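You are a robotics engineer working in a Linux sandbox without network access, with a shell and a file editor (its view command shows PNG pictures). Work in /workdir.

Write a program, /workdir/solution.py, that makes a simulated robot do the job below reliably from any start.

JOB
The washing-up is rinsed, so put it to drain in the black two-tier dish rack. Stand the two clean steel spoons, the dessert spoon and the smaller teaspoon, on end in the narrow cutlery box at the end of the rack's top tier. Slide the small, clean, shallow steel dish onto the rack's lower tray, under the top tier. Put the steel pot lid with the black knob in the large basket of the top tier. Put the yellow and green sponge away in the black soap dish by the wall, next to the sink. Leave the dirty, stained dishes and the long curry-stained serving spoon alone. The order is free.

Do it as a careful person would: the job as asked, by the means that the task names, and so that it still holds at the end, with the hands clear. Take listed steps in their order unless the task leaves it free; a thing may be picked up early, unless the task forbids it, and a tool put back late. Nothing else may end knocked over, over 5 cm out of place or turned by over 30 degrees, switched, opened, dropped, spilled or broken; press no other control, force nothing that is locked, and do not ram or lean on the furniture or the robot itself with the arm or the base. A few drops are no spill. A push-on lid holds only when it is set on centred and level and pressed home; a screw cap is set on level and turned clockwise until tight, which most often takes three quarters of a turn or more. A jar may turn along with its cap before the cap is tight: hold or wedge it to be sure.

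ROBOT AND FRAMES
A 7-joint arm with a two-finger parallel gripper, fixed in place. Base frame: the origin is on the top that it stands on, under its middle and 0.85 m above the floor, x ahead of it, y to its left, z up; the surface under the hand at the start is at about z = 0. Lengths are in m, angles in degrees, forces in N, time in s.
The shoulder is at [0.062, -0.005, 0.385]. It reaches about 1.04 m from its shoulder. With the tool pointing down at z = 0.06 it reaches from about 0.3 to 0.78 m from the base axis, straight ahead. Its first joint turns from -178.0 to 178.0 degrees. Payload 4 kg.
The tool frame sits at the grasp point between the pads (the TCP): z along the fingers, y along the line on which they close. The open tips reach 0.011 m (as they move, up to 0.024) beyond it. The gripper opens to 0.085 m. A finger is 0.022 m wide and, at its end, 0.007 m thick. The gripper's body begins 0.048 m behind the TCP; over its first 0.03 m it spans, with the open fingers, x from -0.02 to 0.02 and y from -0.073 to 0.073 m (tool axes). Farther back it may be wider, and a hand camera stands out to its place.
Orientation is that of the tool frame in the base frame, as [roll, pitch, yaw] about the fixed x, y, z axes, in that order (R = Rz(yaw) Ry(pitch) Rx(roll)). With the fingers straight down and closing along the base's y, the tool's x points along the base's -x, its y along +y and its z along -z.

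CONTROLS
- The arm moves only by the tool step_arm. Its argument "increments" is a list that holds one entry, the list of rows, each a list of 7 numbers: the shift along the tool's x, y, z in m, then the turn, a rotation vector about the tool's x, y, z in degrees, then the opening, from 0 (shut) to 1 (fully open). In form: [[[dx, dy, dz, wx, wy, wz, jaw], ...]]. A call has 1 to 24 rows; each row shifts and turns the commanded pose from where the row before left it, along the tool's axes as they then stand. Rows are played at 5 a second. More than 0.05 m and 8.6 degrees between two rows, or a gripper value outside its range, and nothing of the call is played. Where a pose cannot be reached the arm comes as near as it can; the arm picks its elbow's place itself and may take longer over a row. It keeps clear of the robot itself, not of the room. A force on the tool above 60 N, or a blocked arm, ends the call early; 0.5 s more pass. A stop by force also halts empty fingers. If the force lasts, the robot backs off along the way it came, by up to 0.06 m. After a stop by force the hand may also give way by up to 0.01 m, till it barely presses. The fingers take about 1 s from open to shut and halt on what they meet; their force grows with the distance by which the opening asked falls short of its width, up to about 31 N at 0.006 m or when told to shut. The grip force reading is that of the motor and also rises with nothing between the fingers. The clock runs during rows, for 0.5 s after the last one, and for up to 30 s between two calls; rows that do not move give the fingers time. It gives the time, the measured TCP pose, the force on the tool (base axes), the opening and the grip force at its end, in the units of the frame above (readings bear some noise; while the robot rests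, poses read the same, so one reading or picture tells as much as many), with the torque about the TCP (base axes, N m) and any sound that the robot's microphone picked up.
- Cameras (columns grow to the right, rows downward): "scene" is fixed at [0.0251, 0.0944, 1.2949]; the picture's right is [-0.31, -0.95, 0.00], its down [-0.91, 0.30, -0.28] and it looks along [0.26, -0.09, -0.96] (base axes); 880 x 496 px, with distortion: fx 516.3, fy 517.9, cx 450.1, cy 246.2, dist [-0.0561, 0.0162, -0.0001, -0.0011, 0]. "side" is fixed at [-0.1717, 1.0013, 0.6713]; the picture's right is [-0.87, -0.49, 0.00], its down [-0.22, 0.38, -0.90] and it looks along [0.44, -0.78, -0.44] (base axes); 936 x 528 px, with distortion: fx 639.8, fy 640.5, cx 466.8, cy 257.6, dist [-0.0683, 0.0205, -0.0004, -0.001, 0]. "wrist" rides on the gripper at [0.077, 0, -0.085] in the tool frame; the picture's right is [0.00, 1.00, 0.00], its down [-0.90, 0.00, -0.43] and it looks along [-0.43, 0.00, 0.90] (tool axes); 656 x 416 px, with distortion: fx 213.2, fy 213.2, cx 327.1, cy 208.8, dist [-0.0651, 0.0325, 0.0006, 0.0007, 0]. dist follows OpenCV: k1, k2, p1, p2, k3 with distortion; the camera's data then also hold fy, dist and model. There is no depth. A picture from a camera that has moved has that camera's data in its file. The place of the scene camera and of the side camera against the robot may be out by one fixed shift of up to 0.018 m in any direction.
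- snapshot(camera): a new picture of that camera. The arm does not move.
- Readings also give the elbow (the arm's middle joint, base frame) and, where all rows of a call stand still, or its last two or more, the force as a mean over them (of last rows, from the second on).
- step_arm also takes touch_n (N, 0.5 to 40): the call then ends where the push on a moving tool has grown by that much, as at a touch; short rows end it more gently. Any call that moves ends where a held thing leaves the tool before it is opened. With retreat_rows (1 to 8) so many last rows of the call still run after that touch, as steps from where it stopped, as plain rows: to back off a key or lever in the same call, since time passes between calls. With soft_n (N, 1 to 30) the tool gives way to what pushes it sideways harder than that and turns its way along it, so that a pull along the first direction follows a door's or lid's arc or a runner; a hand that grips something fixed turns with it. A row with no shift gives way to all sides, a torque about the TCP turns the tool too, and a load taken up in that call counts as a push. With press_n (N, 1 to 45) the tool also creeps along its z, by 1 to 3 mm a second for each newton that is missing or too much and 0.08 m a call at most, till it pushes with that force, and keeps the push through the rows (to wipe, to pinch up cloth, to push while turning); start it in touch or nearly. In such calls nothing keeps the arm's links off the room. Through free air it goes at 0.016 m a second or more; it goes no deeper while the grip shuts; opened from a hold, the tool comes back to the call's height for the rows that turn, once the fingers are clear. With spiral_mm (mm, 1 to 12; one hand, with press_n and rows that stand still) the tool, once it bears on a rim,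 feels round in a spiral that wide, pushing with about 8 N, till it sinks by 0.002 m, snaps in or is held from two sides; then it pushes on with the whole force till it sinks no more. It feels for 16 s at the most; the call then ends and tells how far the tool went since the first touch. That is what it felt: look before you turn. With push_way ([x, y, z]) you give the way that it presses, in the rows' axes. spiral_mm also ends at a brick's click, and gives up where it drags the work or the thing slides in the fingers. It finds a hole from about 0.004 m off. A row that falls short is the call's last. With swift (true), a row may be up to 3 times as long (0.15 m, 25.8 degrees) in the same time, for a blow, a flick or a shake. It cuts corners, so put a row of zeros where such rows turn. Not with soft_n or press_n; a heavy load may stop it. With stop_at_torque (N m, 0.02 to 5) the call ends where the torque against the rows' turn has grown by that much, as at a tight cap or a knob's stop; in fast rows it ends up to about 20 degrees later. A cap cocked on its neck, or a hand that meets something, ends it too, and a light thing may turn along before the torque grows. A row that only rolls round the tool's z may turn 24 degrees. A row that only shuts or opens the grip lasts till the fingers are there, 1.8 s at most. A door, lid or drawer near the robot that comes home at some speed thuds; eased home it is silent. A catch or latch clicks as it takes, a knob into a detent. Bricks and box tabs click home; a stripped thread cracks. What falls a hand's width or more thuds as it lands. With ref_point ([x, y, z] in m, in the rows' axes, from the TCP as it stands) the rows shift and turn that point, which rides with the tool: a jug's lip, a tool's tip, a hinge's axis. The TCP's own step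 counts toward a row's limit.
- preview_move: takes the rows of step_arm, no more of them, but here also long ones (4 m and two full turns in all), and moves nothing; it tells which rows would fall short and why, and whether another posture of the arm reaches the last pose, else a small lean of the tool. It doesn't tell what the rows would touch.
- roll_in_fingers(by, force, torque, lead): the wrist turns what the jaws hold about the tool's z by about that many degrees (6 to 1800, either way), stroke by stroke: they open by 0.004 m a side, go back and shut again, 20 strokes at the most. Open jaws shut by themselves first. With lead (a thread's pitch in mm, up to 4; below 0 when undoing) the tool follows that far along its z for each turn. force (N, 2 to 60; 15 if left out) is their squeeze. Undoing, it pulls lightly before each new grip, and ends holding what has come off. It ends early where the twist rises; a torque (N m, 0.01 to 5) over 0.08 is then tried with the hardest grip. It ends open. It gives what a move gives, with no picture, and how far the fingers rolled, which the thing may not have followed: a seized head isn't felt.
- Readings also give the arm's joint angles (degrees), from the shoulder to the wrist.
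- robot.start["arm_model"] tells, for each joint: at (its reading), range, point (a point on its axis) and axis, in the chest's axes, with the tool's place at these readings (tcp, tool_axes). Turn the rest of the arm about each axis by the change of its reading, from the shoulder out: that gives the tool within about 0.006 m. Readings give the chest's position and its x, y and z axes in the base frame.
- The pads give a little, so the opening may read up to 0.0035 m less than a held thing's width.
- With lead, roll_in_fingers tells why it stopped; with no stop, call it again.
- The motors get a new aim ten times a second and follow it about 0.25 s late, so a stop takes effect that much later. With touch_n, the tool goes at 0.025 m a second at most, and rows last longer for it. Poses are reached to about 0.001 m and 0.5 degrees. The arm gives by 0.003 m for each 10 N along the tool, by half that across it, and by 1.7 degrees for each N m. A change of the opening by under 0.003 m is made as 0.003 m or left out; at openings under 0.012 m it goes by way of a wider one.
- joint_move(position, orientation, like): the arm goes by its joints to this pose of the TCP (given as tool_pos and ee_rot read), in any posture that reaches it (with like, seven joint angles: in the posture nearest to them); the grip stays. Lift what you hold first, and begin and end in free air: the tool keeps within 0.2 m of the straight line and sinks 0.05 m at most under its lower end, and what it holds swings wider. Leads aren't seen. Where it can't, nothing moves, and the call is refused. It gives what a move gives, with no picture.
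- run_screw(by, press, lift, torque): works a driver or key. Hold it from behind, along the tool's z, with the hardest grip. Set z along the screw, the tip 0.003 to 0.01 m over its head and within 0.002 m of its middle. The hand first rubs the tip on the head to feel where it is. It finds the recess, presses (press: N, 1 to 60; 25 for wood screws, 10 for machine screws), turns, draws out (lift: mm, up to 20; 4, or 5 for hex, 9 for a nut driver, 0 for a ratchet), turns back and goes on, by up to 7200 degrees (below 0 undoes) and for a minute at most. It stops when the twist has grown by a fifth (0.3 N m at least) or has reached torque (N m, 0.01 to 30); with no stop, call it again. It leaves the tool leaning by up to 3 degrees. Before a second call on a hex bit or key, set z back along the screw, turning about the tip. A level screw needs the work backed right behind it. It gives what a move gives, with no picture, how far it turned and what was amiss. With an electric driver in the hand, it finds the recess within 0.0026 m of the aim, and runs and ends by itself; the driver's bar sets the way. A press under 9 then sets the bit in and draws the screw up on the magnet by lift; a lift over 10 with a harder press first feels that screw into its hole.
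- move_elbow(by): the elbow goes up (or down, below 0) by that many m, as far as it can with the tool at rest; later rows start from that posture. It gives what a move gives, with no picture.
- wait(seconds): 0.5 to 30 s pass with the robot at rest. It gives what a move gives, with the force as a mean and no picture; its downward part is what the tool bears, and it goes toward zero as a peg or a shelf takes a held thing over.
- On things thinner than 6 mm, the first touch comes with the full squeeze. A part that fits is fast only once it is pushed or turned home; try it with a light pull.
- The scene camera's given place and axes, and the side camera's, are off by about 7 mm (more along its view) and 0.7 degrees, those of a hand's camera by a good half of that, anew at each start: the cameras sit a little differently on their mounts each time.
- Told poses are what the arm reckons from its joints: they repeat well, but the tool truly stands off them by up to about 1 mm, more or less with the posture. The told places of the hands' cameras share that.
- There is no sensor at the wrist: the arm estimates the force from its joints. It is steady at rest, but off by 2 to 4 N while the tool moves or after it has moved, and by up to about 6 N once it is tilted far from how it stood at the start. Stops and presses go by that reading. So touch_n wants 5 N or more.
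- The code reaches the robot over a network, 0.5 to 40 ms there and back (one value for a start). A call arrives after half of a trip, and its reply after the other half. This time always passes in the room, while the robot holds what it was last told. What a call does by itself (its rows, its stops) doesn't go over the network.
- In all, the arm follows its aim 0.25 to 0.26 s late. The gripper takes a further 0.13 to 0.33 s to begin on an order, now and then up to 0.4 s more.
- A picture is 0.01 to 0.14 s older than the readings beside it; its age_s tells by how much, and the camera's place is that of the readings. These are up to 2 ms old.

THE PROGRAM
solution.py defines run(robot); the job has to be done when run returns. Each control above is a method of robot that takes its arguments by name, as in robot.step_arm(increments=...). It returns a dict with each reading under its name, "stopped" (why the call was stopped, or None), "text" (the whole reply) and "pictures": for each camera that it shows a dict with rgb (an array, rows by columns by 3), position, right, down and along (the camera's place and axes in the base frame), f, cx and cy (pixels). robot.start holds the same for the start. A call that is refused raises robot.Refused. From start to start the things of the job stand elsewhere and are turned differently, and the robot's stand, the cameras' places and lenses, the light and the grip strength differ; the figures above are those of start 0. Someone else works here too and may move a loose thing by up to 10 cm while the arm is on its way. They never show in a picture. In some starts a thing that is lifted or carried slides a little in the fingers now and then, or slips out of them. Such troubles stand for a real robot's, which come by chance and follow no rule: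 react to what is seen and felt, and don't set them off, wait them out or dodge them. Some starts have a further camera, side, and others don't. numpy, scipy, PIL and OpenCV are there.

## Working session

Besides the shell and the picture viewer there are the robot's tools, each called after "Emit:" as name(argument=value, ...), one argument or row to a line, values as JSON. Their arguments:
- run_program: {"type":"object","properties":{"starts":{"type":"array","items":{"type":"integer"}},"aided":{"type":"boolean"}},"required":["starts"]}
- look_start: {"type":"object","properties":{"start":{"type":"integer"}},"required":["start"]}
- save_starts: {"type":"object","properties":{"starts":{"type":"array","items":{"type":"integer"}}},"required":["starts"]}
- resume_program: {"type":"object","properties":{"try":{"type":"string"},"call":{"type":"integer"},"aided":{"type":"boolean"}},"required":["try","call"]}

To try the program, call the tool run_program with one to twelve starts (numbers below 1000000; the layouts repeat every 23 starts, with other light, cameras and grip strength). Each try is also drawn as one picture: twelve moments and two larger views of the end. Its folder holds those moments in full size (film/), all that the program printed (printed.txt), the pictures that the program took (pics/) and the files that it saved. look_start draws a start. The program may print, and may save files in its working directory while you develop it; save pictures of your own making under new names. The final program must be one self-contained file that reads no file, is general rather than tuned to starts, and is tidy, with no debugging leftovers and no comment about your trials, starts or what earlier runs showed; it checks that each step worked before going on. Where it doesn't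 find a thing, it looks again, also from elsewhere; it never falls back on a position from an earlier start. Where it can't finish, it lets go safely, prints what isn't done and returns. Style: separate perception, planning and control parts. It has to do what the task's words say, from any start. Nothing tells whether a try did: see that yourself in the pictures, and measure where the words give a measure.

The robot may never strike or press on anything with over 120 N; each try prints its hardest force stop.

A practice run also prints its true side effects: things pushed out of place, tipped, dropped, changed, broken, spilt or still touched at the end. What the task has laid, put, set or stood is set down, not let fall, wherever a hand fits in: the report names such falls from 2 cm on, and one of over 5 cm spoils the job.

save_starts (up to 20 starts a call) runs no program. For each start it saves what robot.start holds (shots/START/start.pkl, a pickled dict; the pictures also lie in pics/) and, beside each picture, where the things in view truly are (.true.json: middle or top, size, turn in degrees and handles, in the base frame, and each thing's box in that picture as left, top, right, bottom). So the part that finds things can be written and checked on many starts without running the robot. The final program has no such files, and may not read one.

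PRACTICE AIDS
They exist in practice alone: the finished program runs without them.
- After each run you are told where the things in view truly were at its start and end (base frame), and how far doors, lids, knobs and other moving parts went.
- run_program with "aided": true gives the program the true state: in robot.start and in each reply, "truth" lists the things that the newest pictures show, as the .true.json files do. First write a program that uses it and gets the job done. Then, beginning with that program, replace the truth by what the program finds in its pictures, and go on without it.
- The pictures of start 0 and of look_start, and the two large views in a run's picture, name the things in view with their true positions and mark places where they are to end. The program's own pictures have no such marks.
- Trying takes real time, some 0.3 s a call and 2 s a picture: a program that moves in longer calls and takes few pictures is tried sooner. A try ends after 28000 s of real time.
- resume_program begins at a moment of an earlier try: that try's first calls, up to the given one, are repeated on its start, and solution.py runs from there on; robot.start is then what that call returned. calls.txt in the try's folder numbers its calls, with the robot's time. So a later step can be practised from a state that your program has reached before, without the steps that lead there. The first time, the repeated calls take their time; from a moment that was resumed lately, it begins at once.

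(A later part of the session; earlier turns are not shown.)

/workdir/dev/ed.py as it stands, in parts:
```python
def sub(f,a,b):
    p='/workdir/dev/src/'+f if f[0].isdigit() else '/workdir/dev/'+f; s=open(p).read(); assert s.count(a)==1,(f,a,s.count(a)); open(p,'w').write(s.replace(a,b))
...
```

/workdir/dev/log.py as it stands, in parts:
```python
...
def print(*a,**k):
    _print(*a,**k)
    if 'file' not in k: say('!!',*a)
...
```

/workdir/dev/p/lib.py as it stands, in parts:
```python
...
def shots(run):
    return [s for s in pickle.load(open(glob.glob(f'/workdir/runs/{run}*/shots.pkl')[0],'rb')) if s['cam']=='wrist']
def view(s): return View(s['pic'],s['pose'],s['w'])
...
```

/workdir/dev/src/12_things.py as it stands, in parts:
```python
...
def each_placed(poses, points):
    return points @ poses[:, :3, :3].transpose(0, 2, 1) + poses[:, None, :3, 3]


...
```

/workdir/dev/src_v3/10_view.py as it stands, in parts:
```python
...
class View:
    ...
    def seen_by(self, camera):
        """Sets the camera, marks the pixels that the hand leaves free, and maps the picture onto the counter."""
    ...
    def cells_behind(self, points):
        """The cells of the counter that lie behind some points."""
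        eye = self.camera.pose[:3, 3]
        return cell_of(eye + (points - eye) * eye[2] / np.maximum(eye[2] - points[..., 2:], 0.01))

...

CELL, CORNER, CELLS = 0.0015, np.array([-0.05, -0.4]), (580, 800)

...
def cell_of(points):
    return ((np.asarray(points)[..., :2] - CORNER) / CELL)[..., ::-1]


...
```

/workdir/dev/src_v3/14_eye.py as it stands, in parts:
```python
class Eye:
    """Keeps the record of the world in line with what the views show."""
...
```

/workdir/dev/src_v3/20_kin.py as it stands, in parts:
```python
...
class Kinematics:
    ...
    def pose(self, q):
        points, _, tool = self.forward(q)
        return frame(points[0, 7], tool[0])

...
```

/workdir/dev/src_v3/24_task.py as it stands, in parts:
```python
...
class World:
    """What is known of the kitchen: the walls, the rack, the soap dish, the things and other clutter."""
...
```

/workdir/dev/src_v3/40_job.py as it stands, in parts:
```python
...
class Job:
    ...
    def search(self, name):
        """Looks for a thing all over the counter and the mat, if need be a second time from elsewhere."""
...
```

Emit:
run_program(
  starts=[100,101,102,103,104,105,106,107,108,109,110,111],
  aided=true,
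)

```text
start 100: the simulator could not run this start; take another

start 101: the simulator could not run this start; take another

start 102: the simulator could not run this start; take another

start 103: the program ran to its end; ended at 737 s after 254 calls; force stops 0; side effects: none; picture: runs/040_start103/film.png
truly, at the start (base frame, m): spoon middle [0.285, 0.246, 0.009], turned -78.0 degrees; dish rack cutlery box top [0.531, -0.011, 0.179], turned 180.0 degrees; teaspoon middle [0.405, 0.5, 0.007], turned -37.0 degrees; steel chutney dish middle [0.214, 0.454, 0.015], turned -31.0 degrees; dish rack lower tray top [0.531, -0.188, 0.033], turned 180.0 degrees; pot lid middle [0.511, 0.287, 0.028], turned 178.0 degrees; dish rack top basket top [0.531, -0.236, 0.179], turned 180.0 degrees; sponge middle [0.576, 0.51, 0.016]; black soap dish top [0.005, -0.334, 0.004], turned 180.0 degrees; dish rack middle [0.531, -0.188, 0.138], turned 180.0 degrees; sink wall socket switch middle [0.226, -0.44, 0.31], turned to -7.0 degrees (shut -7.0, open 7.0); drying mat middle [0.477, -0.183, 0.002], turned 180.0 degrees
truly, at the end (base frame, m): spoon middle [0.494, 0.034, 0.267], turned -90.0 degrees; dish rack cutlery box top [0.531, -0.011, 0.179], turned 180.0 degrees; teaspoon middle [0.434, 0.033, 0.246], turned -86.0 degrees; steel chutney dish middle [0.467, -0.187, 0.048], turned -136.0 degrees; dish rack lower tray top [0.531, -0.188, 0.033], turned 180.0 degrees; pot lid middle [0.532, -0.237, 0.25], turned 178.0 degrees; dish rack top basket top [0.531, -0.236, 0.179], turned 180.0 degrees; sponge middle [0.037, -0.334, 0.032]; black soap dish top [0.005, -0.334, 0.004], turned 180.0 degrees
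truly, parts that move: sink wall socket switch turns from -7 (shut) to 7 (open) degrees: -7 at the start, -7 to -7 on the way, -7 at the end; left tap handle turns from 0 (shut) to 90 (open) degrees: 0 at the start, 0 to 0 on the way, 0 at the end
Trouble with the dessert spoon: it is not in the hand.
Trouble with the dessert spoon: it is not in the hand.
Trouble with the teaspoon: it is not in the hand.
Everything is put away.

start 104: the program ran to its end; ended at 1091 s after 427 calls; force stops 0; side effects: none; picture: runs/040_start104/film.png
truly, at the start (base frame, m): spoon middle [0.225, 0.236, 0.009], turned -100.0 degrees; dish rack cutlery box top [0.579, -0.011, 0.179], turned 180.0 degrees; teaspoon middle [0.448, 0.47, 0.007], turned -131.0 degrees; steel chutney dish middle [0.285, 0.485, 0.015], turned -32.0 degrees; dish rack lower tray top [0.579, -0.188, 0.033], turned 180.0 degrees; pot lid middle [0.599, 0.242, 0.028], turned -149.0 degrees; dish rack top basket top [0.579, -0.236, 0.179], turned 180.0 degrees; sponge middle [0.67, 0.57, 0.016]; black soap dish top [0.055, -0.334, 0.004], turned 180.0 degrees
truly, at the end (base frame, m): spoon middle [0.542, 0.033, 0.265], turned -90.0 degrees; dish rack cutlery box top [0.579, -0.011, 0.179], turned 180.0 degrees; teaspoon middle [0.485, 0.033, 0.247], turned -95.0 degrees; steel chutney dish middle [0.513, -0.157, 0.048], turned -105.0 degrees; dish rack lower tray top [0.579, -0.188, 0.033], turned 180.0 degrees; pot lid middle [0.579, -0.236, 0.25], turned -146.0 degrees; dish rack top basket top [0.579, -0.236, 0.179], turned 180.0 degrees; sponge middle [0.084, -0.331, 0.032]; black soap dish top [0.055, -0.334, 0.004], turned 180.0 degrees
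truly, parts that move: sink wall socket switch turns from -7 (shut) to 7 (open) degrees: -7 at the start, -7 to -7 on the way, -7 at the end; left tap handle turns from 0 (shut) to 90 (open) degrees: 0 at the start, 0 to 0 on the way, 0 at the end
Trouble with the dessert spoon: it is not seen where it should be.
Trouble with the dessert spoon: it is not seen in its place.
Trouble with the teaspoon: it is not in the hand.
Not done: the dessert spoon, because it is not seen in its place.

start 105: the simulator could not run this start; take another

start 106: the program ran to its end; ended at 649 s after 244 calls; force stops 0; side effects: none; picture: runs/040_start106/film.png
truly, at the start (base frame, m): spoon middle [0.434, 0.286, 0.009], turned -81.0 degrees; dish rack cutlery box top [0.603, -0.011, 0.179], turned 180.0 degrees; teaspoon middle [0.504, 0.449, 0.007], turned 172.0 degrees; steel chutney dish middle [0.323, 0.453, 0.015], turned -110.0 degrees; dish rack lower tray top [0.603, -0.188, 0.033], turned 180.0 degrees; pot lid middle [0.631, 0.237, 0.028], turned 77.0 degrees; dish rack top basket top [0.603, -0.236, 0.179], turned 180.0 degrees; sponge middle [0.748, 0.526, 0.016]; black soap dish top [0.055, -0.334, 0.004], turned 180.0 degrees; dish rack middle [0.603, -0.188, 0.138], turned 180.0 degrees
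truly, at the end (base frame, m): spoon middle [0.563, 0.035, 0.271], turned -88.0 degrees; dish rack cutlery box top [0.603, -0.011, 0.179], turned 180.0 degrees; teaspoon middle [0.506, 0.032, 0.246], turned -85.0 degrees; steel chutney dish middle [0.532, -0.158, 0.048], turned -163.0 degrees; dish rack lower tray top [0.603, -0.188, 0.033], turned 180.0 degrees; pot lid middle [0.602, -0.237, 0.25], turned 77.0 degrees; dish rack top basket top [0.603, -0.236, 0.179], turned 180.0 degrees; sponge middle [0.084, -0.333, 0.032]; black soap dish top [0.055, -0.334, 0.004], turned 180.0 degrees
truly, parts that move: sink wall socket switch turns from -7 (shut) to 7 (open) degrees: -7 at the start, -7 to -7 on the way, -7 at the end; left tap handle turns from 0 (shut) to 90 (open) degrees: 0 at the start, 0 to 0 on the way, 0 at the end
Trouble with the sponge: the fingers met something above it.
Everything is put away.

start 107: the program ran to its end; ended at 538 s after 215 calls; force stops 0; side effects: none; picture: runs/040_start107/film.png
truly, at the start (base frame, m): spoon middle [0.215, 0.207, 0.009], turned 91.0 degrees; dish rack cutlery box top [0.547, -0.011, 0.179], turned 180.0 degrees; teaspoon middle [0.421, 0.482, 0.007], turned -97.0 degrees; steel chutney dish middle [0.221, 0.433, 0.015], turned -102.0 degrees; dish rack lower tray top [0.547, -0.188, 0.033], turned 180.0 degrees; pot lid middle [0.6, 0.233, 0.028], turned 154.0 degrees; dish rack top basket top [0.547, -0.236, 0.179], turned 180.0 degrees; sponge middle [0.537, 0.556, 0.016]; black soap dish top [0.005, -0.334, 0.004], turned 180.0 degrees
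truly, at the end (base frame, m): spoon middle [0.511, 0.035, 0.27], turned -89.0 degrees; dish rack cutlery box top [0.547, -0.011, 0.179], turned 180.0 degrees; teaspoon middle [0.448, 0.032, 0.246], turned -86.0 degrees; steel chutney dish middle [0.48, -0.161, 0.048], turned 164.0 degrees; dish rack lower tray top [0.547, -0.188, 0.033], turned 180.0 degrees; pot lid middle [0.548, -0.237, 0.25], turned 153.0 degrees; dish rack top basket top [0.547, -0.236, 0.179], turned 180.0 degrees; sponge middle [0.036, -0.334, 0.032]; black soap dish top [0.005, -0.334, 0.004], turned 180.0 degrees
truly, parts that move: sink wall socket switch turns from -7 (shut) to 7 (open) degrees: -7 at the start, -7 to -7 on the way, -7 at the end; left tap handle turns from 0 (shut) to 90 (open) degrees: 0 at the start, 0 to 0 on the way, 0 at the end
Everything is put away.

start 108: the simulator could not run this start; take another

start 109: the simulator could not run this start; take another

start 110: the simulator could not run this start; take another

start 111: the simulator could not run this start; take another
```

```bash
cd /workdir; ls -d runs/040*; for d in runs/040*; do echo $d $(ls $d | tr '\n' ' ') $(wc -l < $d/log.txt 2>/dev/null); done; df -h /workdir /tmp | cat; free -m; du -sh runs; pgrep -af python | head
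```

```text
runs/040_start100
runs/040_start101
runs/040_start102
runs/040_start103
runs/040_start104
runs/040_start105
runs/040_start106
runs/040_start107
runs/040_start108
runs/040_start109
runs/040_start110
runs/040_start111
runs/040_start100 log.txt pics printed.txt solution.py 3
runs/040_start101 log.txt pics printed.txt solution.py 2
runs/040_start102 log.txt pics printed.txt solution.py 6
runs/040_start103 calls.txt film film.png log.txt pics printed.txt shots.pkl solution.py 107
runs/040_start104 calls.txt film film.png log.txt pics printed.txt shots.pkl solution.py 131
runs/040_start105 log.txt pics printed.txt solution.py 2
runs/040_start106 calls.txt film film.png log.txt pics printed.txt shots.pkl solution.py 109
runs/040_start107 calls.txt film film.png log.txt pics printed.txt shots.pkl solution.py 91
runs/040_start108 log.txt pics printed.txt solution.py 4
runs/040_start109 log.txt pics printed.txt solution.py 7
runs/040_start110 log.txt pics printed.txt solution.py 2
runs/040_start111 log.txt pics printed.txt solution.py 5
Filesystem      Size  Used Avail Use% Mounted on
/dev/vda        252G  8.9G   73G  11% /
/dev/vda        252G  8.9G   73G  11% /
               total        used        free      shared  buff/cache   available
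Mem:            3984         303        3752          13         104        3681
Swap:              0           0           0
7.2G	runs
```

```bash
cd /workdir; grep -n -E "dessert" runs/040_start104/log.txt | tail -32 | cut -c1-200
```

```text
55:[352]   lies_at dessert spoon #37 True 0.53 true [0.225, 0.236, 0.009] yaw -100.0 tilt 0
57:[357]   lies_at dessert spoon #38 False 0.1 true [0.204, 0.189, 0.009] yaw -100.0 tilt 4
59:[359] !! Trouble with the dessert spoon: it is not seen where it should be.
60:[382]   find dessert spoon 3 #42 [0.204 0.19 ] -100 up 0.0,1.0 lik [1.04, 1.04] err [-0.4  1.3] 0.0 tilt 4
61:[398]   find dessert spoon 3 #45 [0.204 0.19 ] -100 up 0.0,1.0 lik [1.09, 1.09] err [-0.4  1.1] -0.2 tilt 4
62:[398] PLAN dessert spoon STAGE (-0.1, 0, 15) head -100 -> 90 berth [0.33 0.44] 12 p [ 61.  41.   0. 128.  11.  26.   8.] cpu 162
63:[431]   lies_at dessert spoon #45 True 0.61 true [0.204, 0.189, 0.009] yaw -100.0 tilt 4
65:[437]   lies_at dessert spoon #46 True 0.7 true [0.204, 0.189, 0.009] yaw -100.0 tilt 4
66:[442]   lifted dessert spoon w 0.0097 true [0.203, 0.189, 0.079] yaw -100.0 tilt 4 inhand [-20   0  23] nominal [-16   0  32]
67:[449]   above dessert spoon w 0.0097 true [0.329, 0.441, 0.064] yaw 90.0 tilt 7 inhand [-19   1  27]
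70:[460]   down dessert spoon true [0.33, 0.44, 0.009] yaw 90.0 tilt 2
72:[482]   find dessert spoon 3 #50 [0.33  0.442] 89 up 0.0,1.0 lik [1.0, 1.0] err [0.2 1.8] -0.5 tilt 2
73:[482] PLAN dessert spoon final (-0.18, 180, -30) head -91 -> -90 berth [-0.036  0.209] 9 p [  62.   49.   28.  124. -109.   43.  147.] cpu 174
74:[504]   lies_at dessert spoon #50 True 0.7 true [0.33, 0.44, 0.009] yaw 90.0 tilt 2
78:[518]   lies_at dessert spoon #52 True 0.71 true [0.329, 0.441, 0.009] yaw 90.0 tilt 0
79:[523]   lifted dessert spoon w 0.0103 true [0.329, 0.44, 0.079] yaw 90.0 tilt 0 inhand [28 -1 37] nominal [25  0 45]
80:[527]   above dessert spoon w 0.0103 true [0.541, 0.101, 0.399] yaw -73.0 tilt 112 inhand [25  0 42]
83:[547]   down dessert spoon true [0.542, 0.033, 0.265] yaw -90.0 tilt 119
84:[549]   in_place dessert spoon #53 False 0.62 want [0.543 0.021 0.274] true [0.542, 0.033, 0.265] yaw -90.0 tilt 119
85:[551]   in_place dessert spoon #54 False 0.62 want [0.543 0.021 0.274] true [0.542, 0.033, 0.265] yaw -90.0 tilt 119
86:[553]   in_place dessert spoon #55 False 0.43 want [0.543 0.021 0.274] true [0.542, 0.033, 0.265] yaw -90.0 tilt 119
87:[554]   in_place dessert spoon #56 False 0.35 want [0.543 0.021 0.274] true [0.542, 0.033, 0.265] yaw -90.0 tilt 119
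88:[554] !! Trouble with the dessert spoon: it is not seen in its place.
89:[607]   GUESSES dessert spoon [] [] true [0.542, 0.033, 0.265] yaw -90.0 tilt 119
90:[671]   GUESSES dessert spoon [] [] true [0.542, 0.033, 0.265] yaw -90.0 tilt 119
124:[944]   GUESSES dessert spoon [[0.33, -0.38], [0.73, 0.72]] [0.67, 0.64] true [0.542, 0.033, 0.265] yaw -90.0 tilt 119
125:[962]   find dessert spoon 2 #116 NOT FOUND lik [] true [0.542, 0.033, 0.265] yaw -90.0 tilt 119
126:[985]   find dessert spoon 3 #119 NOT FOUND lik [] true [0.542, 0.033, 0.265] yaw -90.0 tilt 119
127:[1044]   GUESSES dessert spoon [[0.71, 0.68], [0.54, 0.08]] [0.61, 0.6] true [0.542, 0.033, 0.265] yaw -90.0 tilt 119
128:[1066]   find dessert spoon 3 #134 NOT FOUND lik [] true [0.542, 0.033, 0.265] yaw -90.0 tilt 119
129:[1084]   find dessert spoon 3 #137 NOT FOUND lik [] true [0.542, 0.033, 0.265] yaw -90.0 tilt 119
130:[1091] !! Not done: the dessert spoon, because it is not seen in its place.
```

```bash
cd /workdir; for s in 100 101 102 105 108 109 110 111; do echo "== $s pics $(ls runs/040_start$s/pics | wc -l) $(stat -c %y runs/040_start$s/solution.py | cut -c12-19) $(stat -c %y runs/040_start$s/log.txt | cut -c12-19)"; cut -c1-170 runs/040_start$s/log.txt | tail -3; head -c 600 runs/040_start$s/printed.txt; done; for s in 103 104 106 107; do echo $s $(stat -c %y runs/040_start$s/solution.py | cut -c12-19) $(stat -c %y runs/040_start$s/log.txt | cut -c12-19) $(tail -1 runs/040_start$s/log.txt); done; grep -h "end cpu" runs/037*/log.txt
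```

```text
== 100 pics 30 11:44:07 11:44:39
[4]    posture off [ 9. -0.  9.  0. -1.  0.  1.] [ 18.   3.  -4.  85.  -3.  91. 134.]
[19]    posture off [ 8. -0.  8.  0.  0.  0. -0.] [-86.  -1.   0. 126. -15.  56.  99.]
[26]    posture off [-9.  0. -9. -0.  0. -0. -0.] [-39.   1.   8. 122. -16.  62.  98.]
== 101 pics 30 11:44:10 11:44:38
[18]    posture off [ 8. -0.  8.  0. -0.  0.  0.] [-86.  -1.   0. 126. -15.  56.  99.]
[25]    posture off [-11.   0. -11.  -0.   0.  -0.  -0.] [-46.   0.   0. 123. -18.  63.  93.]
== 102 pics 30 11:43:50 11:45:29
[59]   find pot lid 12 #12 [0.559 0.312] 0 up 0.0,1.0 lik [1.17] err [0.  1.3]
[59]   find steel dish 12 #12 [0.288 0.218] 0 up 0.0,1.0 lik [1.02] err [0.2 0.1]
[59]   find sponge 12 #12 [0.649 0.537] 72 up 0.0,1.0 lik [1.27, 1.26] err [-0.1 -0.1]
== 105 pics 30 11:44:11 11:44:38
[17]    posture off [ 8. -0.  8.  0. -0. -0.  0.] [-86.  -1.   0. 126. -15.  56.  99.]
[24]    posture off [-18.   0. -18.  -0.   0.  -0.   0.] [-45.   0.   1. 123. -18.  63.  92.]
== 108 pics 30 11:43:51 11:45:37
[59] furniture 0.753 -0.453 (array([ 0.593, -0.188]), 0.0) (array([-0.004, -0.33 ]), -0.9) {'soap dish': [1.03], 'dish rack': [1.35]} [-0.     -0.0046  0.0009  0.0027  0.
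[59]   find pot lid 12 #12 [0.643 0.237] 0 up 0.0,1.0 lik [1.04] err [ 2.1 -0.1]
[59]   find steel dish 12 #12 [0.257 0.274] 0 up 0.0,1.0 lik [1.04] err [1.  0.2]
== 109 pics 30 11:43:49 11:45:33
[56]   find steel dish 12 #12 [0.186 0.571] 0 up 0.0,1.0 lik [0.97] err [ 0.6 -0.5]
[56]   find sponge 12 #12 [0.567 0.606] 158 up 0.0,1.0 lik [1.23, 1.23] err [0.8 0.7]
[56]   find dessert spoon 12 #12 [0.366 0.324] -158 up 0.0,1.0 lik [0.89] err [0.4 1.4] 0.6 tilt 0
== 110 pics 30 11:44:09 11:44:37
[18]    posture off [12. -1. 11.  0.  0. -0. -1.] [-86.  -1.   0. 126. -15.  56.  99.]
[25]    posture off [-15.   1. -16.  -1.   0.  -0.  -1.] [-39.   1.   7. 122. -16.  62.  98.]
== 111 pics 30 11:43:51 11:45:23
[60]   find pot lid 12 #12 [0.661 0.372] 0 up 0.0,1.0 lik [1.15] err [0.6 1.4]
[60]   find steel dish 12 #12 [0.177 0.363] 0 up 0.0,1.0 lik [1.02] err [0.3 0.3]
[60]   find sponge 12 #12 [0.551 0.557] -0 up 0.0,1.0 lik [1.37, 1.37] err [-0.4  1.3]
103 11:44:32 12:13:20 [737] end cpu 219 pics 66
104 11:44:32 12:20:25 [1091] end cpu 234 pics 137
106 11:44:27 12:11:27 [649] end cpu 158 pics 62
107 11:44:33 12:08:22 [538] end cpu 127 pics 53
[475] end cpu 80 pics 53
[1229] end cpu 199 pics 188
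[505] end cpu 75 pics 53
[994] end cpu 169 pics 119
[650] end cpu 86 pics 72
[786] end cpu 148 pics 84
[643] end cpu 149 pics 60
[593] end cpu 108 pics 61
[546] end cpu 88 pics 53
[735] end cpu 157 pics 73
```

```bash
cd /workdir; uptime; cat > dev/p/slide.py <<'E'
import re,glob,sys
for n in ('dessert spoon','teaspoon'):
  rows=[]
  for d in sorted(glob.glob('/workdir/runs/0[2-9]*/log.txt')):
    if int(d.split('/')[3][:3])<int(sys.argv[1]): continue
    L=open(d).read().split('\n'); lif=ab=None
    for l in L:
        m=re.search(r'(lifted|above|down) '+n+r'.*true \[(.*?)\] yaw (\S+) tilt (\d+)(?: inhand \[(.*?)\])?',l)
        if not m: continue
        c=[float(x) for x in m[2].split(',')]
        if m[1]=='lifted': lif=(int(m[4]),m[5])
        elif m[1]=='above': ab=(int(m[4]),m[5],c[2])
        elif ab and ab[2]>.3:
            lean=lambda t:(t-90 if lif[0]<90 else 90-t)
            rows.append((lean(ab[0]),lean(int(m[4])),d.split('/')[3],'flip' if lif[0]>90 else '',lif,ab[1],c[2],m[3]))
  print(n,len(rows),'above->down',' '.join(f'{r[0]}>{r[1]}{r[3][:1]}' for r in sorted(rows)))
  for r in sorted(rows):
    if not 11<=r[0]<=17: print('  ',*r)
E
python3 dev/p/slide.py 27
```

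```text
 12:31:02 up 17:02,  0 users,  load average: 0.20, 0.14, 1.99
dessert spoon 53 above->down 13>17 13>18 14>16 14>16 14>16 14>17 14>17 14>17 14>17 14>17 14>17 14>17 14>17 14>17 14>17 14>17 14>17 14>17 14>17 14>18 14>18 14>18 14>18 14>18 14>18 14>18 14>18 14>18 14>18 14>18 14>18 14>18 14>49 14>49 15>15 15>17 15>18 15>18 15>18 15>19 15>19 16>19 16>20 17>21 17>21 17>22 18>22 18>23 19>19 19>24 20>23 21>25 22>29
   18 22 034_start73  (1, '28 -1 37') 28 -1 39 0.268 -81.0
   18 23 032_start52  (0, '29  0 38') 25  0 38 0.268 -90.0
   19 19 030_start14  (0, '28 -1 36') 22 -1 38 0.27 -91.0
   19 24 040_start103  (0, '34 -2 31') 31  1 34 0.267 -90.0
   20 23 031_start46  (0, '30 -1 38') 23 -1 39 0.268 -90.0
   21 25 031_start50  (0, '29  0 37') 25 -1 41 0.267 -89.0
   22 29 040_start104  (0, '28 -1 37') 25  0 42 0.265 -90.0
teaspoon 54 above->down 12>16f 13>13f 13>14f 13>14f 13>16f 15>17f 16>16f 16>16f 16>17 16>17f 16>17 16>17 16>18 16>18f 16>19 16>19 16>19 16>20 16>20 16>20 16>21 16>21 17>14f 17>15f 17>16 17>16 17>17 17>17 17>17 17>17 17>17 17>17 17>18 17>18 17>18 17>18 17>18 17>18 17>18 17>18 17>18 17>18 17>18 17>18 17>18 17>19 17>19 17>19 17>19 17>19 17>19 17>19 17>20 18>19
   18 19 030_start15  (3, '37  0 46') 36  0 46 0.246 -90.0
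```

```bash
cd /workdir/dev; export OMP_NUM_THREADS=1 OPENBLAS_NUM_THREADS=1; python3 - <<'E'
from ed import *
sub('12_things.py','''    return points @ poses[:, :3, :3].transpose(0, 2, 1) + poses[:, None, :3, 3]
''','''    poses = poses.astype(np.float32)
    return points.astype(np.float32) @ poses[:, :3, :3].transpose(0, 2, 1) + poses[:, None, :3, 3]
''')
sub('10_view.py','''        eye = self.camera.pose[:3, 3]
        return cell_of(''','''        eye = self.camera.pose[:3, 3].astype(np.float32)
        return cell_of(''')
sub('10_view.py','np.array([-0.05, -0.4]), (580, 800)','np.array([-0.05, -0.4], np.float32), (580, 800)')
E
python3 p/mem.py | tail -9; cat > /tmp/t.py <<'E'
exec(open('/workdir/dev/p/lib.py').read())
SS=shots('040_start107')[:3]
W=World(); E=Eye(W); V=[view(s) for s in SS]; V[0].seen_by(V[0].told)
print({k:(v.dtype,v.nbytes>>10) for k,v in V[0].__dict__.items() if isinstance(v,np.ndarray)},V[0].slopes[0].dtype)
E
python3 /tmp/t.py; ./mk.sh dev; (while true; do echo $(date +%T) $(free -m | awk '/Mem/{print $3,$7}'); sleep 3; done > /tmp/mem.log 2>&1 &) ; cd /workdir; for d in runs/0[0-2]* runs/03[0-9]*; do rm -rf $d/pics; done; du -sh runs
```

```text
furn rss 299 peak 299 cpu 9.2
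pot lid[0.6016 0.2327] rss 299 peak 299 cpu 10.0
steel dish[0.2225 0.4322] rss 299 peak 299 cpu 10.5
sponge[0.5382 0.5554] rss 301 peak 301 cpu 11.3
dessert spoon[0.2156 0.2074] rss 325 peak 333 cpu 17.4
teaspoon[0.4214 0.482 ] rss 325 peak 333 cpu 23.3
clutter rss 331 peak 333 cpu 23.4
freed rss 260 peak 333 cpu 23.4
study rss 260 peak 333 cpu 23.9
{'tool': (dtype('float64'), 0), 'rgb': (dtype('uint8'), 799), 'free': (dtype('float32'), 1066), 'pattern': (dtype('float32'), 1812), 'weight': (dtype('float32'), 1812), 'lines': (dtype('float32'), 1812), 'busy': (dtype('float32'), 1812), 'cover': (dtype('float32'), 1812)} float32
5.0G	runs
```

Emit:
run_program(
  starts=[100,101,102,105,108,109,110,111,112,113,114,115],
  aided=true,
)

```text
start 100: the program ran to its end; ended at 400 s after 170 calls; force stops 0; side effects: none; picture: runs/041_start100/film.png
truly, at the start (base frame, m): spoon middle [0.396, 0.264, 0.009], turned 101.0 degrees; dish rack cutlery box top [0.599, -0.011, 0.179], turned 180.0 degrees; teaspoon middle [0.479, 0.539, 0.007], turned 96.0 degrees; steel chutney dish middle [0.266, 0.463, 0.015], turned -171.0 degrees; dish rack lower tray top [0.599, -0.188, 0.033], turned 180.0 degrees; pot lid middle [0.636, 0.344, 0.028], turned 171.0 degrees; dish rack top basket top [0.599, -0.236, 0.179], turned 180.0 degrees; sponge middle [0.401, 0.505, 0.016]; black soap dish top [0.055, -0.334, 0.004], turned 180.0 degrees
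truly, at the end (base frame, m): spoon middle [0.562, 0.035, 0.271], turned -89.0 degrees; dish rack cutlery box top [0.599, -0.012, 0.179], turned 180.0 degrees; teaspoon middle [0.501, 0.032, 0.246], turned -86.0 degrees; steel chutney dish middle [0.531, -0.16, 0.048], turned 116.0 degrees; dish rack lower tray top [0.599, -0.188, 0.033], turned 180.0 degrees; pot lid middle [0.598, -0.236, 0.25], turned 171.0 degrees; dish rack top basket top [0.599, -0.236, 0.179], turned 180.0 degrees; sponge middle [0.084, -0.333, 0.032]; black soap dish top [0.055, -0.334, 0.004], turned 180.0 degrees
truly, parts that move: sink wall socket switch turns from -7 (shut) to 7 (open) degrees: -7 at the start, -7 to -7 on the way, -7 at the end; left tap handle turns from 0 (shut) to 90 (open) degrees: 0 at the start, 0 to 0 on the way, 0 at the end
Everything is put away.

start 101: the program ran to its end; ended at 518 s after 227 calls; force stops 0; side effects: none; picture: runs/041_start101/film.png
truly, at the start (base frame, m): spoon middle [0.349, 0.276, 0.009], turned 158.0 degrees; dish rack cutlery box top [0.577, -0.011, 0.179], turned 180.0 degrees; teaspoon middle [0.449, 0.54, 0.007], turned 78.0 degrees; steel chutney dish middle [0.243, 0.464, 0.015], turned -75.0 degrees; dish rack lower tray top [0.577, -0.188, 0.033], turned 180.0 degrees; pot lid middle [0.659, 0.297, 0.028], turned -169.0 degrees; dish rack top basket top [0.577, -0.236, 0.179], turned 180.0 degrees; sponge middle [0.618, 0.573, 0.016]; black soap dish top [0.055, -0.334, 0.004], turned 180.0 degrees; dish rack middle [0.577, -0.188, 0.138], turned 180.0 degrees; sink wall socket switch middle [0.276, -0.44, 0.31], turned to -7.0 degrees (shut -7.0, open 7.0)
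truly, at the end (base frame, m): spoon middle [0.54, 0.035, 0.271], turned -91.0 degrees; dish rack cutlery box top [0.577, -0.011, 0.179], turned -180.0 degrees; teaspoon middle [0.482, 0.033, 0.246], turned -95.0 degrees; steel chutney dish middle [0.509, -0.16, 0.048], turned -169.0 degrees; dish rack lower tray top [0.577, -0.188, 0.033], turned -180.0 degrees; pot lid middle [0.576, -0.236, 0.25], turned -168.0 degrees; dish rack top basket top [0.577, -0.236, 0.179], turned -180.0 degrees; sponge middle [0.084, -0.332, 0.032]; black soap dish top [0.055, -0.334, 0.004], turned 180.0 degrees
truly, parts that move: sink wall socket switch turns from -7 (shut) to 7 (open) degrees: -7 at the start, -7 to -7 on the way, -7 at the end; left tap handle turns from 0 (shut) to 90 (open) degrees: 0 at the start, 0 to 0 on the way, 0 at the end
Trouble with the teaspoon: it is not in the hand.
Everything is put away.

start 102: the program ran to its end; ended at 656 s after 268 calls; force stops 0; side effects: none; picture: runs/041_start102/film.png
truly, at the start (base frame, m): spoon middle [0.297, 0.426, 0.009], turned -27.0 degrees; dish rack cutlery box top [0.596, 0.039, 0.179], turned 180.0 degrees; teaspoon middle [0.476, 0.545, 0.007], turned -104.0 degrees; steel chutney dish middle [0.288, 0.218, 0.015], turned -98.0 degrees; dish rack lower tray top [0.596, -0.138, 0.033], turned 180.0 degrees; pot lid middle [0.559, 0.311, 0.028], turned 163.0 degrees; dish rack top basket top [0.596, -0.186, 0.179], turned 180.0 degrees; sponge middle [0.649, 0.537, 0.016]; black soap dish top [0.055, -0.284, 0.004], turned 180.0 degrees
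truly, at the end (base frame, m): spoon middle [0.56, 0.085, 0.269], turned -91.0 degrees; dish rack cutlery box top [0.596, 0.039, 0.179], turned 180.0 degrees; teaspoon middle [0.496, 0.083, 0.247], turned -85.0 degrees; steel chutney dish middle [0.53, -0.137, 0.048], turned 30.0 degrees; dish rack lower tray top [0.596, -0.138, 0.033], turned 180.0 degrees; pot lid middle [0.595, -0.185, 0.25], turned 163.0 degrees; dish rack top basket top [0.596, -0.186, 0.179], turned 180.0 degrees; sponge middle [0.081, -0.283, 0.032]; black soap dish top [0.055, -0.284, 0.004], turned 180.0 degrees
truly, parts that move: sink wall socket switch turns from -7 (shut) to 7 (open) degrees: -7 at the start, -7 to -7 on the way, -7 at the end; left tap handle turns from 0 (shut) to 90 (open) degrees: 0 at the start, 0 to 0 on the way, 0 at the end
Trouble with the dessert spoon: it is not seen where it should be.
Trouble with the teaspoon: it is not in the hand.
Everything is put away.

start 105: the program ran to its end; ended at 537 s after 215 calls; force stops 0; side effects: none; picture: runs/041_start105/film.png
truly, at the start (base frame, m): spoon middle [0.424, 0.286, 0.009], turned 100.0 degrees; dish rack cutlery box top [0.597, -0.011, 0.179], turned 180.0 degrees; teaspoon middle [0.489, 0.595, 0.007], turned -179.0 degrees; steel chutney dish middle [0.231, 0.495, 0.015], turned 18.0 degrees; dish rack lower tray top [0.597, -0.188, 0.033], turned 180.0 degrees; pot lid middle [0.675, 0.301, 0.028], turned 101.0 degrees; dish rack top basket top [0.597, -0.236, 0.179], turned 180.0 degrees; sponge middle [0.701, 0.568, 0.016]; black soap dish top [0.055, -0.334, 0.004], turned 180.0 degrees; canister middle [0.65, 0.38, 0.773], turned -97.0 degrees
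truly, at the end (base frame, m): spoon middle [0.559, 0.036, 0.271], turned -89.0 degrees; dish rack cutlery box top [0.597, -0.011, 0.179], turned 180.0 degrees; teaspoon middle [0.5, 0.032, 0.246], turned -86.0 degrees; steel chutney dish middle [0.528, -0.159, 0.048], turned -56.0 degrees; dish rack lower tray top [0.597, -0.188, 0.033], turned 180.0 degrees; pot lid middle [0.597, -0.236, 0.25], turned 102.0 degrees; dish rack top basket top [0.597, -0.236, 0.179], turned 180.0 degrees; sponge middle [0.084, -0.331, 0.032]; black soap dish top [0.055, -0.334, 0.004], turned 180.0 degrees
truly, parts that move: sink wall socket switch turns from -7 (shut) to 7 (open) degrees: -7 at the start, -7 to -7 on the way, -7 at the end; left tap handle turns from 0 (shut) to 90 (open) degrees: 0 at the start, 0 to 0 on the way, 0 at the end
Everything is put away.

start 108: the program ran to its end; ended at 574 s after 218 calls; force stops 0; side effects: none; picture: runs/041_start108/film.png
truly, at the start (base frame, m): spoon middle [0.413, 0.213, 0.009], turned -74.0 degrees; dish rack cutlery box top [0.593, -0.011, 0.179], turned 180.0 degrees; teaspoon middle [0.398, 0.498, 0.007], turned 41.0 degrees; steel chutney dish middle [0.256, 0.274, 0.015], turned -25.0 degrees; dish rack lower tray top [0.593, -0.188, 0.033], turned 180.0 degrees; pot lid middle [0.641, 0.237, 0.028], turned -108.0 degrees; dish rack top basket top [0.593, -0.236, 0.179], turned 180.0 degrees; sponge middle [0.561, 0.515, 0.016]; black soap dish top [0.005, -0.334, 0.004], turned 180.0 degrees
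truly, at the end (base frame, m): spoon middle [0.557, 0.035, 0.271], turned -88.0 degrees; dish rack cutlery box top [0.593, -0.011, 0.179], turned 180.0 degrees; teaspoon middle [0.493, 0.033, 0.246], turned -82.0 degrees; steel chutney dish middle [0.526, -0.158, 0.048], turned 83.0 degrees; dish rack lower tray top [0.593, -0.188, 0.033], turned 180.0 degrees; pot lid middle [0.594, -0.238, 0.25], turned -108.0 degrees; dish rack top basket top [0.593, -0.236, 0.179], turned 180.0 degrees; sponge middle [0.035, -0.332, 0.032]; black soap dish top [0.005, -0.334, 0.004], turned 180.0 degrees
truly, parts that move: sink wall socket switch turns from -7 (shut) to 7 (open) degrees: -7 at the start, -7 to -7 on the way, -7 at the end; left tap handle turns from 0 (shut) to 90 (open) degrees: 0 at the start, 0 to 0 on the way, 0 at the end
Everything is put away.

start 109: the program ran to its end; ended at 529 s after 211 calls; force stops 0; side effects: none; picture: runs/041_start109/film.png
truly, at the start (base frame, m): spoon middle [0.366, 0.323, 0.009], turned -159.0 degrees; dish rack cutlery box top [0.648, 0.038, 0.179], turned 180.0 degrees; teaspoon middle [0.48, 0.515, 0.007], turned -176.0 degrees; steel chutney dish middle [0.185, 0.572, 0.015], turned 162.0 degrees; dish rack lower tray top [0.648, -0.138, 0.033], turned 180.0 degrees; pot lid middle [0.688, 0.276, 0.028], turned -6.0 degrees; dish rack top basket top [0.648, -0.186, 0.179], turned 180.0 degrees; sponge middle [0.566, 0.605, 0.016]; black soap dish top [0.055, -0.284, 0.004], turned 180.0 degrees
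truly, at the end (base frame, m): spoon middle [0.6, 0.085, 0.271], turned -90.0 degrees; dish rack cutlery box top [0.648, 0.038, 0.179], turned 180.0 degrees; teaspoon middle [0.546, 0.083, 0.246], turned -84.0 degrees; steel chutney dish middle [0.579, -0.108, 0.048], turned 91.0 degrees; dish rack lower tray top [0.648, -0.138, 0.033], turned 180.0 degrees; pot lid middle [0.647, -0.182, 0.25], turned -9.0 degrees; dish rack top basket top [0.648, -0.186, 0.179], turned 180.0 degrees; sponge middle [0.083, -0.283, 0.032]; black soap dish top [0.055, -0.284, 0.004], turned 180.0 degrees
truly, parts that move: sink wall socket switch turns from -7 (shut) to 7 (open) degrees: -7 at the start, -7 to -7 on the way, -7 at the end; left tap handle turns from 0 (shut) to 90 (open) degrees: 0 at the start, 0 to 0 on the way, 0 at the end
Everything is put away.

start 110: the program ran to its end; ended at 690 s after 274 calls; force stops 0; side effects: none; picture: runs/041_start110/film.png
truly, at the start (base frame, m): spoon middle [0.214, 0.24, 0.009], turned -13.0 degrees; dish rack cutlery box top [0.546, 0.039, 0.179], turned 180.0 degrees; teaspoon middle [0.388, 0.55, 0.007], turned -90.0 degrees; steel chutney dish middle [0.143, 0.496, 0.015], turned -156.0 degrees; dish rack lower tray top [0.546, -0.138, 0.033], turned 180.0 degrees; pot lid middle [0.485, 0.315, 0.028], turned 120.0 degrees; dish rack top basket top [0.546, -0.186, 0.179], turned 180.0 degrees; sponge middle [0.62, 0.582, 0.016]; black soap dish top [0.005, -0.284, 0.004], turned 180.0 degrees; dish rack middle [0.546, -0.138, 0.138], turned 180.0 degrees; sink wall socket switch middle [0.226, -0.39, 0.31], turned to -7.0 degrees (shut -7.0, open 7.0); drying mat middle [0.492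, -0.133, 0.002], turned 180.0 degrees
truly, at the end (base frame, m): spoon middle [0.508, 0.085, 0.27], turned -88.0 degrees; dish rack cutlery box top [0.546, 0.039, 0.179], turned 180.0 degrees; teaspoon middle [0.451, 0.081, 0.245], turned -84.0 degrees; steel chutney dish middle [0.47, -0.138, 0.048], turned 109.0 degrees; dish rack lower tray top [0.546, -0.138, 0.033], turned 180.0 degrees; pot lid middle [0.545, -0.186, 0.25], turned 120.0 degrees; dish rack top basket top [0.546, -0.186, 0.179], turned 180.0 degrees; sponge middle [0.032, -0.284, 0.032]; black soap dish top [0.005, -0.284, 0.004], turned 180.0 degrees
truly, parts that move: sink wall socket switch turns from -7 (shut) to 7 (open) degrees: -7 at the start, -7 to -7 on the way, -7 at the end; left tap handle turns from 0 (shut) to 90 (open) degrees: 0 at the start, 0 to 0 on the way, 0 at the end
Trouble with the dessert spoon: the fingers met something above it.
Trouble with the dessert spoon: it is not seen where it should be.
Everything is put away.

start 111: the program ran to its end; ended at 1225 s after 470 calls; force stops 0; side effects: none; picture: runs/041_start111/film.png
truly, at the start (base frame, m): spoon middle [0.365, 0.319, 0.009], turned -168.0 degrees; dish rack cutlery box top [0.584, 0.039, 0.179], turned 180.0 degrees; teaspoon middle [0.415, 0.418, 0.007], turned -6.0 degrees; steel chutney dish middle [0.177, 0.363, 0.015], turned 139.0 degrees; dish rack lower tray top [0.584, -0.138, 0.033], turned 180.0 degrees; pot lid middle [0.66, 0.371, 0.028], turned -4.0 degrees; dish rack top basket top [0.584, -0.186, 0.179], turned 180.0 degrees; sponge middle [0.551, 0.556, 0.016]; black soap dish top [0.055, -0.284, 0.004], turned 180.0 degrees; dish rack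 middle [0.584, -0.138, 0.138], turned 180.0 degrees; sink wall socket switch middle [0.276, -0.39, 0.31], turned to -7.0 degrees (shut -7.0, open 7.0)
truly, at the end (base frame, m): spoon middle [0.547, 0.085, 0.271], turned -89.0 degrees; dish rack cutlery box top [0.584, 0.039, 0.179], turned 180.0 degrees; teaspoon middle [0.488, 0.081, 0.246], turned -91.0 degrees; steel chutney dish middle [0.517, -0.138, 0.048], turned -73.0 degrees; dish rack lower tray top [0.584, -0.138, 0.033], turned 180.0 degrees; pot lid middle [0.584, -0.185, 0.25], turned 4.0 degrees; dish rack top basket top [0.584, -0.186, 0.179], turned 180.0 degrees; sponge middle [0.082, -0.285, 0.032]; black soap dish top [0.055, -0.284, 0.004], turned 180.0 degrees
truly, parts that move: sink wall socket switch turns from -7 (shut) to 7 (open) degrees: -7 at the start, -7 to -7 on the way, -7 at the end; left tap handle turns from 0 (shut) to 90 (open) degrees: 0 at the start, 0 to 0 on the way, 0 at the end
Trouble with the pot lid: it is not in the hand.
Trouble with the pot lid: it is not in the hand.
Trouble with the dessert spoon: it is not in the hand.
Trouble with the dessert spoon: it is not in the hand.
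Trouble with the dessert spoon: it is not seen where it should be.
Trouble with the teaspoon: it is not in the hand.
Trouble with the teaspoon: it is not in the hand.
Trouble with the teaspoon: it is not in the hand.
Trouble with the teaspoon: it is badly gripped.
Trouble with the teaspoon: it is not in the hand.
Trouble with the teaspoon: it is not in the hand.
Everything is put away.

start 112: the program ran to its end; ended at 678 s after 285 calls; force stops 0; side effects: none; picture: runs/041_start112/film.png
truly, at the start (base frame, m): spoon middle [0.429, 0.372, 0.009], turned 79.0 degrees; dish rack cutlery box top [0.593, 0.039, 0.179], turned 180.0 degrees; teaspoon middle [0.45, 0.604, 0.007], turned -132.0 degrees; steel chutney dish middle [0.283, 0.313, 0.015], turned -136.0 degrees; dish rack lower tray top [0.593, -0.138, 0.033], turned 180.0 degrees; pot lid middle [0.632, 0.387, 0.028], turned 5.0 degrees; dish rack top basket top [0.593, -0.186, 0.179], turned 180.0 degrees; sponge middle [0.65, 0.604, 0.016]; black soap dish top [0.055, -0.284, 0.004], turned 180.0 degrees
truly, at the end (base frame, m): spoon middle [0.556, 0.085, 0.271], turned -91.0 degrees; dish rack cutlery box top [0.593, 0.038, 0.179], turned 180.0 degrees; teaspoon middle [0.496, 0.081, 0.245], turned -87.0 degrees; steel chutney dish middle [0.527, -0.141, 0.048], turned -31.0 degrees; dish rack lower tray top [0.593, -0.138, 0.033], turned 180.0 degrees; pot lid middle [0.592, -0.187, 0.25], turned 6.0 degrees; dish rack top basket top [0.593, -0.186, 0.179], turned 180.0 degrees; sponge middle [0.084, -0.284, 0.032]; black soap dish top [0.055, -0.284, 0.004], turned 180.0 degrees
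truly, parts that move: sink wall socket switch turns from -7 (shut) to 7 (open) degrees: -7 at the start, -7 to -7 on the way, -7 at the end; left tap handle turns from 0 (shut) to 90 (open) degrees: 0 at the start, 0 to 0 on the way, 0 at the end
Trouble with the teaspoon: it is not in the hand.
Trouble with the teaspoon: it is not in the hand.
Everything is put away.

start 113: the program ran to its end; ended at 538 s after 207 calls; force stops 0; side effects: none; picture: runs/041_start113/film.png
truly, at the start (base frame, m): spoon middle [0.441, 0.277, 0.009], turned 79.0 degrees; dish rack cutlery box top [0.61, 0.039, 0.179], turned 180.0 degrees; teaspoon middle [0.435, 0.537, 0.007], turned 6.0 degrees; steel chutney dish middle [0.287, 0.281, 0.015], turned 58.0 degrees; dish rack lower tray top [0.61, -0.138, 0.033], turned 180.0 degrees; pot lid middle [0.646, 0.333, 0.028], turned 99.0 degrees; dish rack top basket top [0.61, -0.186, 0.179], turned 180.0 degrees; sponge middle [0.632, 0.543, 0.016]; black soap dish top [0.055, -0.284, 0.004], turned 180.0 degrees; dish rack middle [0.61, -0.138, 0.138], turned 180.0 degrees
truly, at the end (base frame, m): spoon middle [0.573, 0.085, 0.271], turned -89.0 degrees; dish rack cutlery box top [0.61, 0.038, 0.179], turned 180.0 degrees; teaspoon middle [0.511, 0.083, 0.246], turned -85.0 degrees; steel chutney dish middle [0.543, -0.138, 0.048], turned -12.0 degrees; dish rack lower tray top [0.61, -0.138, 0.033], turned 180.0 degrees; pot lid middle [0.608, -0.187, 0.25], turned 99.0 degrees; dish rack top basket top [0.61, -0.186, 0.179], turned 180.0 degrees; sponge middle [0.084, -0.285, 0.032]; black soap dish top [0.055, -0.284, 0.004], turned 180.0 degrees
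truly, parts that move: sink wall socket switch turns from -7 (shut) to 7 (open) degrees: -7 at the start, -7 to -7 on the way, -7 at the end; left tap handle turns from 0 (shut) to 90 (open) degrees: 0 at the start, 0 to 0 on the way, 0 at the end
Everything is put away.

start 114: the program ran to its end; ended at 600 s after 234 calls; force stops 0; side effects: none; picture: runs/041_start114/film.png
truly, at the start (base frame, m): spoon middle [0.307, 0.248, 0.009], turned -32.0 degrees; dish rack cutlery box top [0.591, 0.039, 0.179], turned 180.0 degrees; teaspoon middle [0.433, 0.55, 0.007], turned -90.0 degrees; steel chutney dish middle [0.194, 0.533, 0.015], turned -128.0 degrees; dish rack lower tray top [0.591, -0.138, 0.033], turned 180.0 degrees; pot lid middle [0.681, 0.291, 0.028], turned 176.0 degrees; dish rack top basket top [0.591, -0.186, 0.179], turned 180.0 degrees; sponge middle [0.535, 0.571, 0.016]; black soap dish top [0.055, -0.284, 0.004], turned 180.0 degrees; sink wall socket switch middle [0.276, -0.39, 0.31], turned to -7.0 degrees (shut -7.0, open 7.0); dish rack middle [0.591, -0.138, 0.138], turned 180.0 degrees; hand grater middle [0.11, -0.392, 0.47], turned 180.0 degrees
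truly, at the end (base frame, m): spoon middle [0.556, 0.085, 0.271], turned -90.0 degrees; dish rack cutlery box top [0.591, 0.039, 0.179], turned 180.0 degrees; teaspoon middle [0.493, 0.083, 0.247], turned -86.0 degrees; steel chutney dish middle [0.524, -0.138, 0.048], turned 161.0 degrees; dish rack lower tray top [0.591, -0.138, 0.033], turned 180.0 degrees; pot lid middle [0.592, -0.186, 0.25], turned 175.0 degrees; dish rack top basket top [0.591, -0.186, 0.179], turned 180.0 degrees; sponge middle [0.084, -0.284, 0.032]; black soap dish top [0.055, -0.284, 0.004], turned 180.0 degrees
truly, parts that move: sink wall socket switch turns from -7 (shut) to 7 (open) degrees: -7 at the start, -7 to -7 on the way, -7 at the end; left tap handle turns from 0 (shut) to 90 (open) degrees: 0 at the start, 0 to 0 on the way, 0 at the end
Everything is put away.

start 115: the program ran to its end; ended at 445 s after 191 calls; force stops 0; side effects: none; picture: runs/041_start115/film.png
truly, at the start (base frame, m): spoon middle [0.293, 0.274, 0.009], turned 179.0 degrees; teaspoon middle [0.446, 0.535, 0.007], turned -144.0 degrees; steel chutney dish middle [0.241, 0.405, 0.015], turned 68.0 degrees; dish rack lower tray top [0.581, -0.138, 0.033], turned 180.0 degrees; pot lid middle [0.624, 0.311, 0.028], turned 101.0 degrees; dish rack top basket top [0.581, -0.186, 0.179], turned 180.0 degrees; sponge middle [0.7, 0.509, 0.016]; black soap dish top [0.055, -0.284, 0.004], turned 180.0 degrees
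truly, at the end (base frame, m): spoon middle [0.545, 0.085, 0.27], turned -89.0 degrees; dish rack cutlery box top [0.581, 0.039, 0.179], turned 180.0 degrees; teaspoon middle [0.482, 0.083, 0.246], turned -85.0 degrees; steel chutney dish middle [0.515, -0.141, 0.048], turned -39.0 degrees; dish rack lower tray top [0.581, -0.138, 0.033], turned 180.0 degrees; pot lid middle [0.581, -0.188, 0.25], turned 101.0 degrees; dish rack top basket top [0.581, -0.186, 0.179], turned 180.0 degrees; sponge middle [0.085, -0.285, 0.032]; black soap dish top [0.055, -0.284, 0.004], turned 180.0 degrees
truly, parts that move: left tap handle turns from 0 (shut) to 90 (open) degrees: 0 at the start, 0 to 0 on the way, 0 at the end; sink wall socket switch turns from -7 (shut) to 7 (open) degrees: -7 at the start, -7 to -7 on the way, -7 at the end; tap spout turns from 0 (shut) to -75 (open) degrees: 0 at the start, 0 to 0 on the way, 0 at the end
Everything is put away.
```

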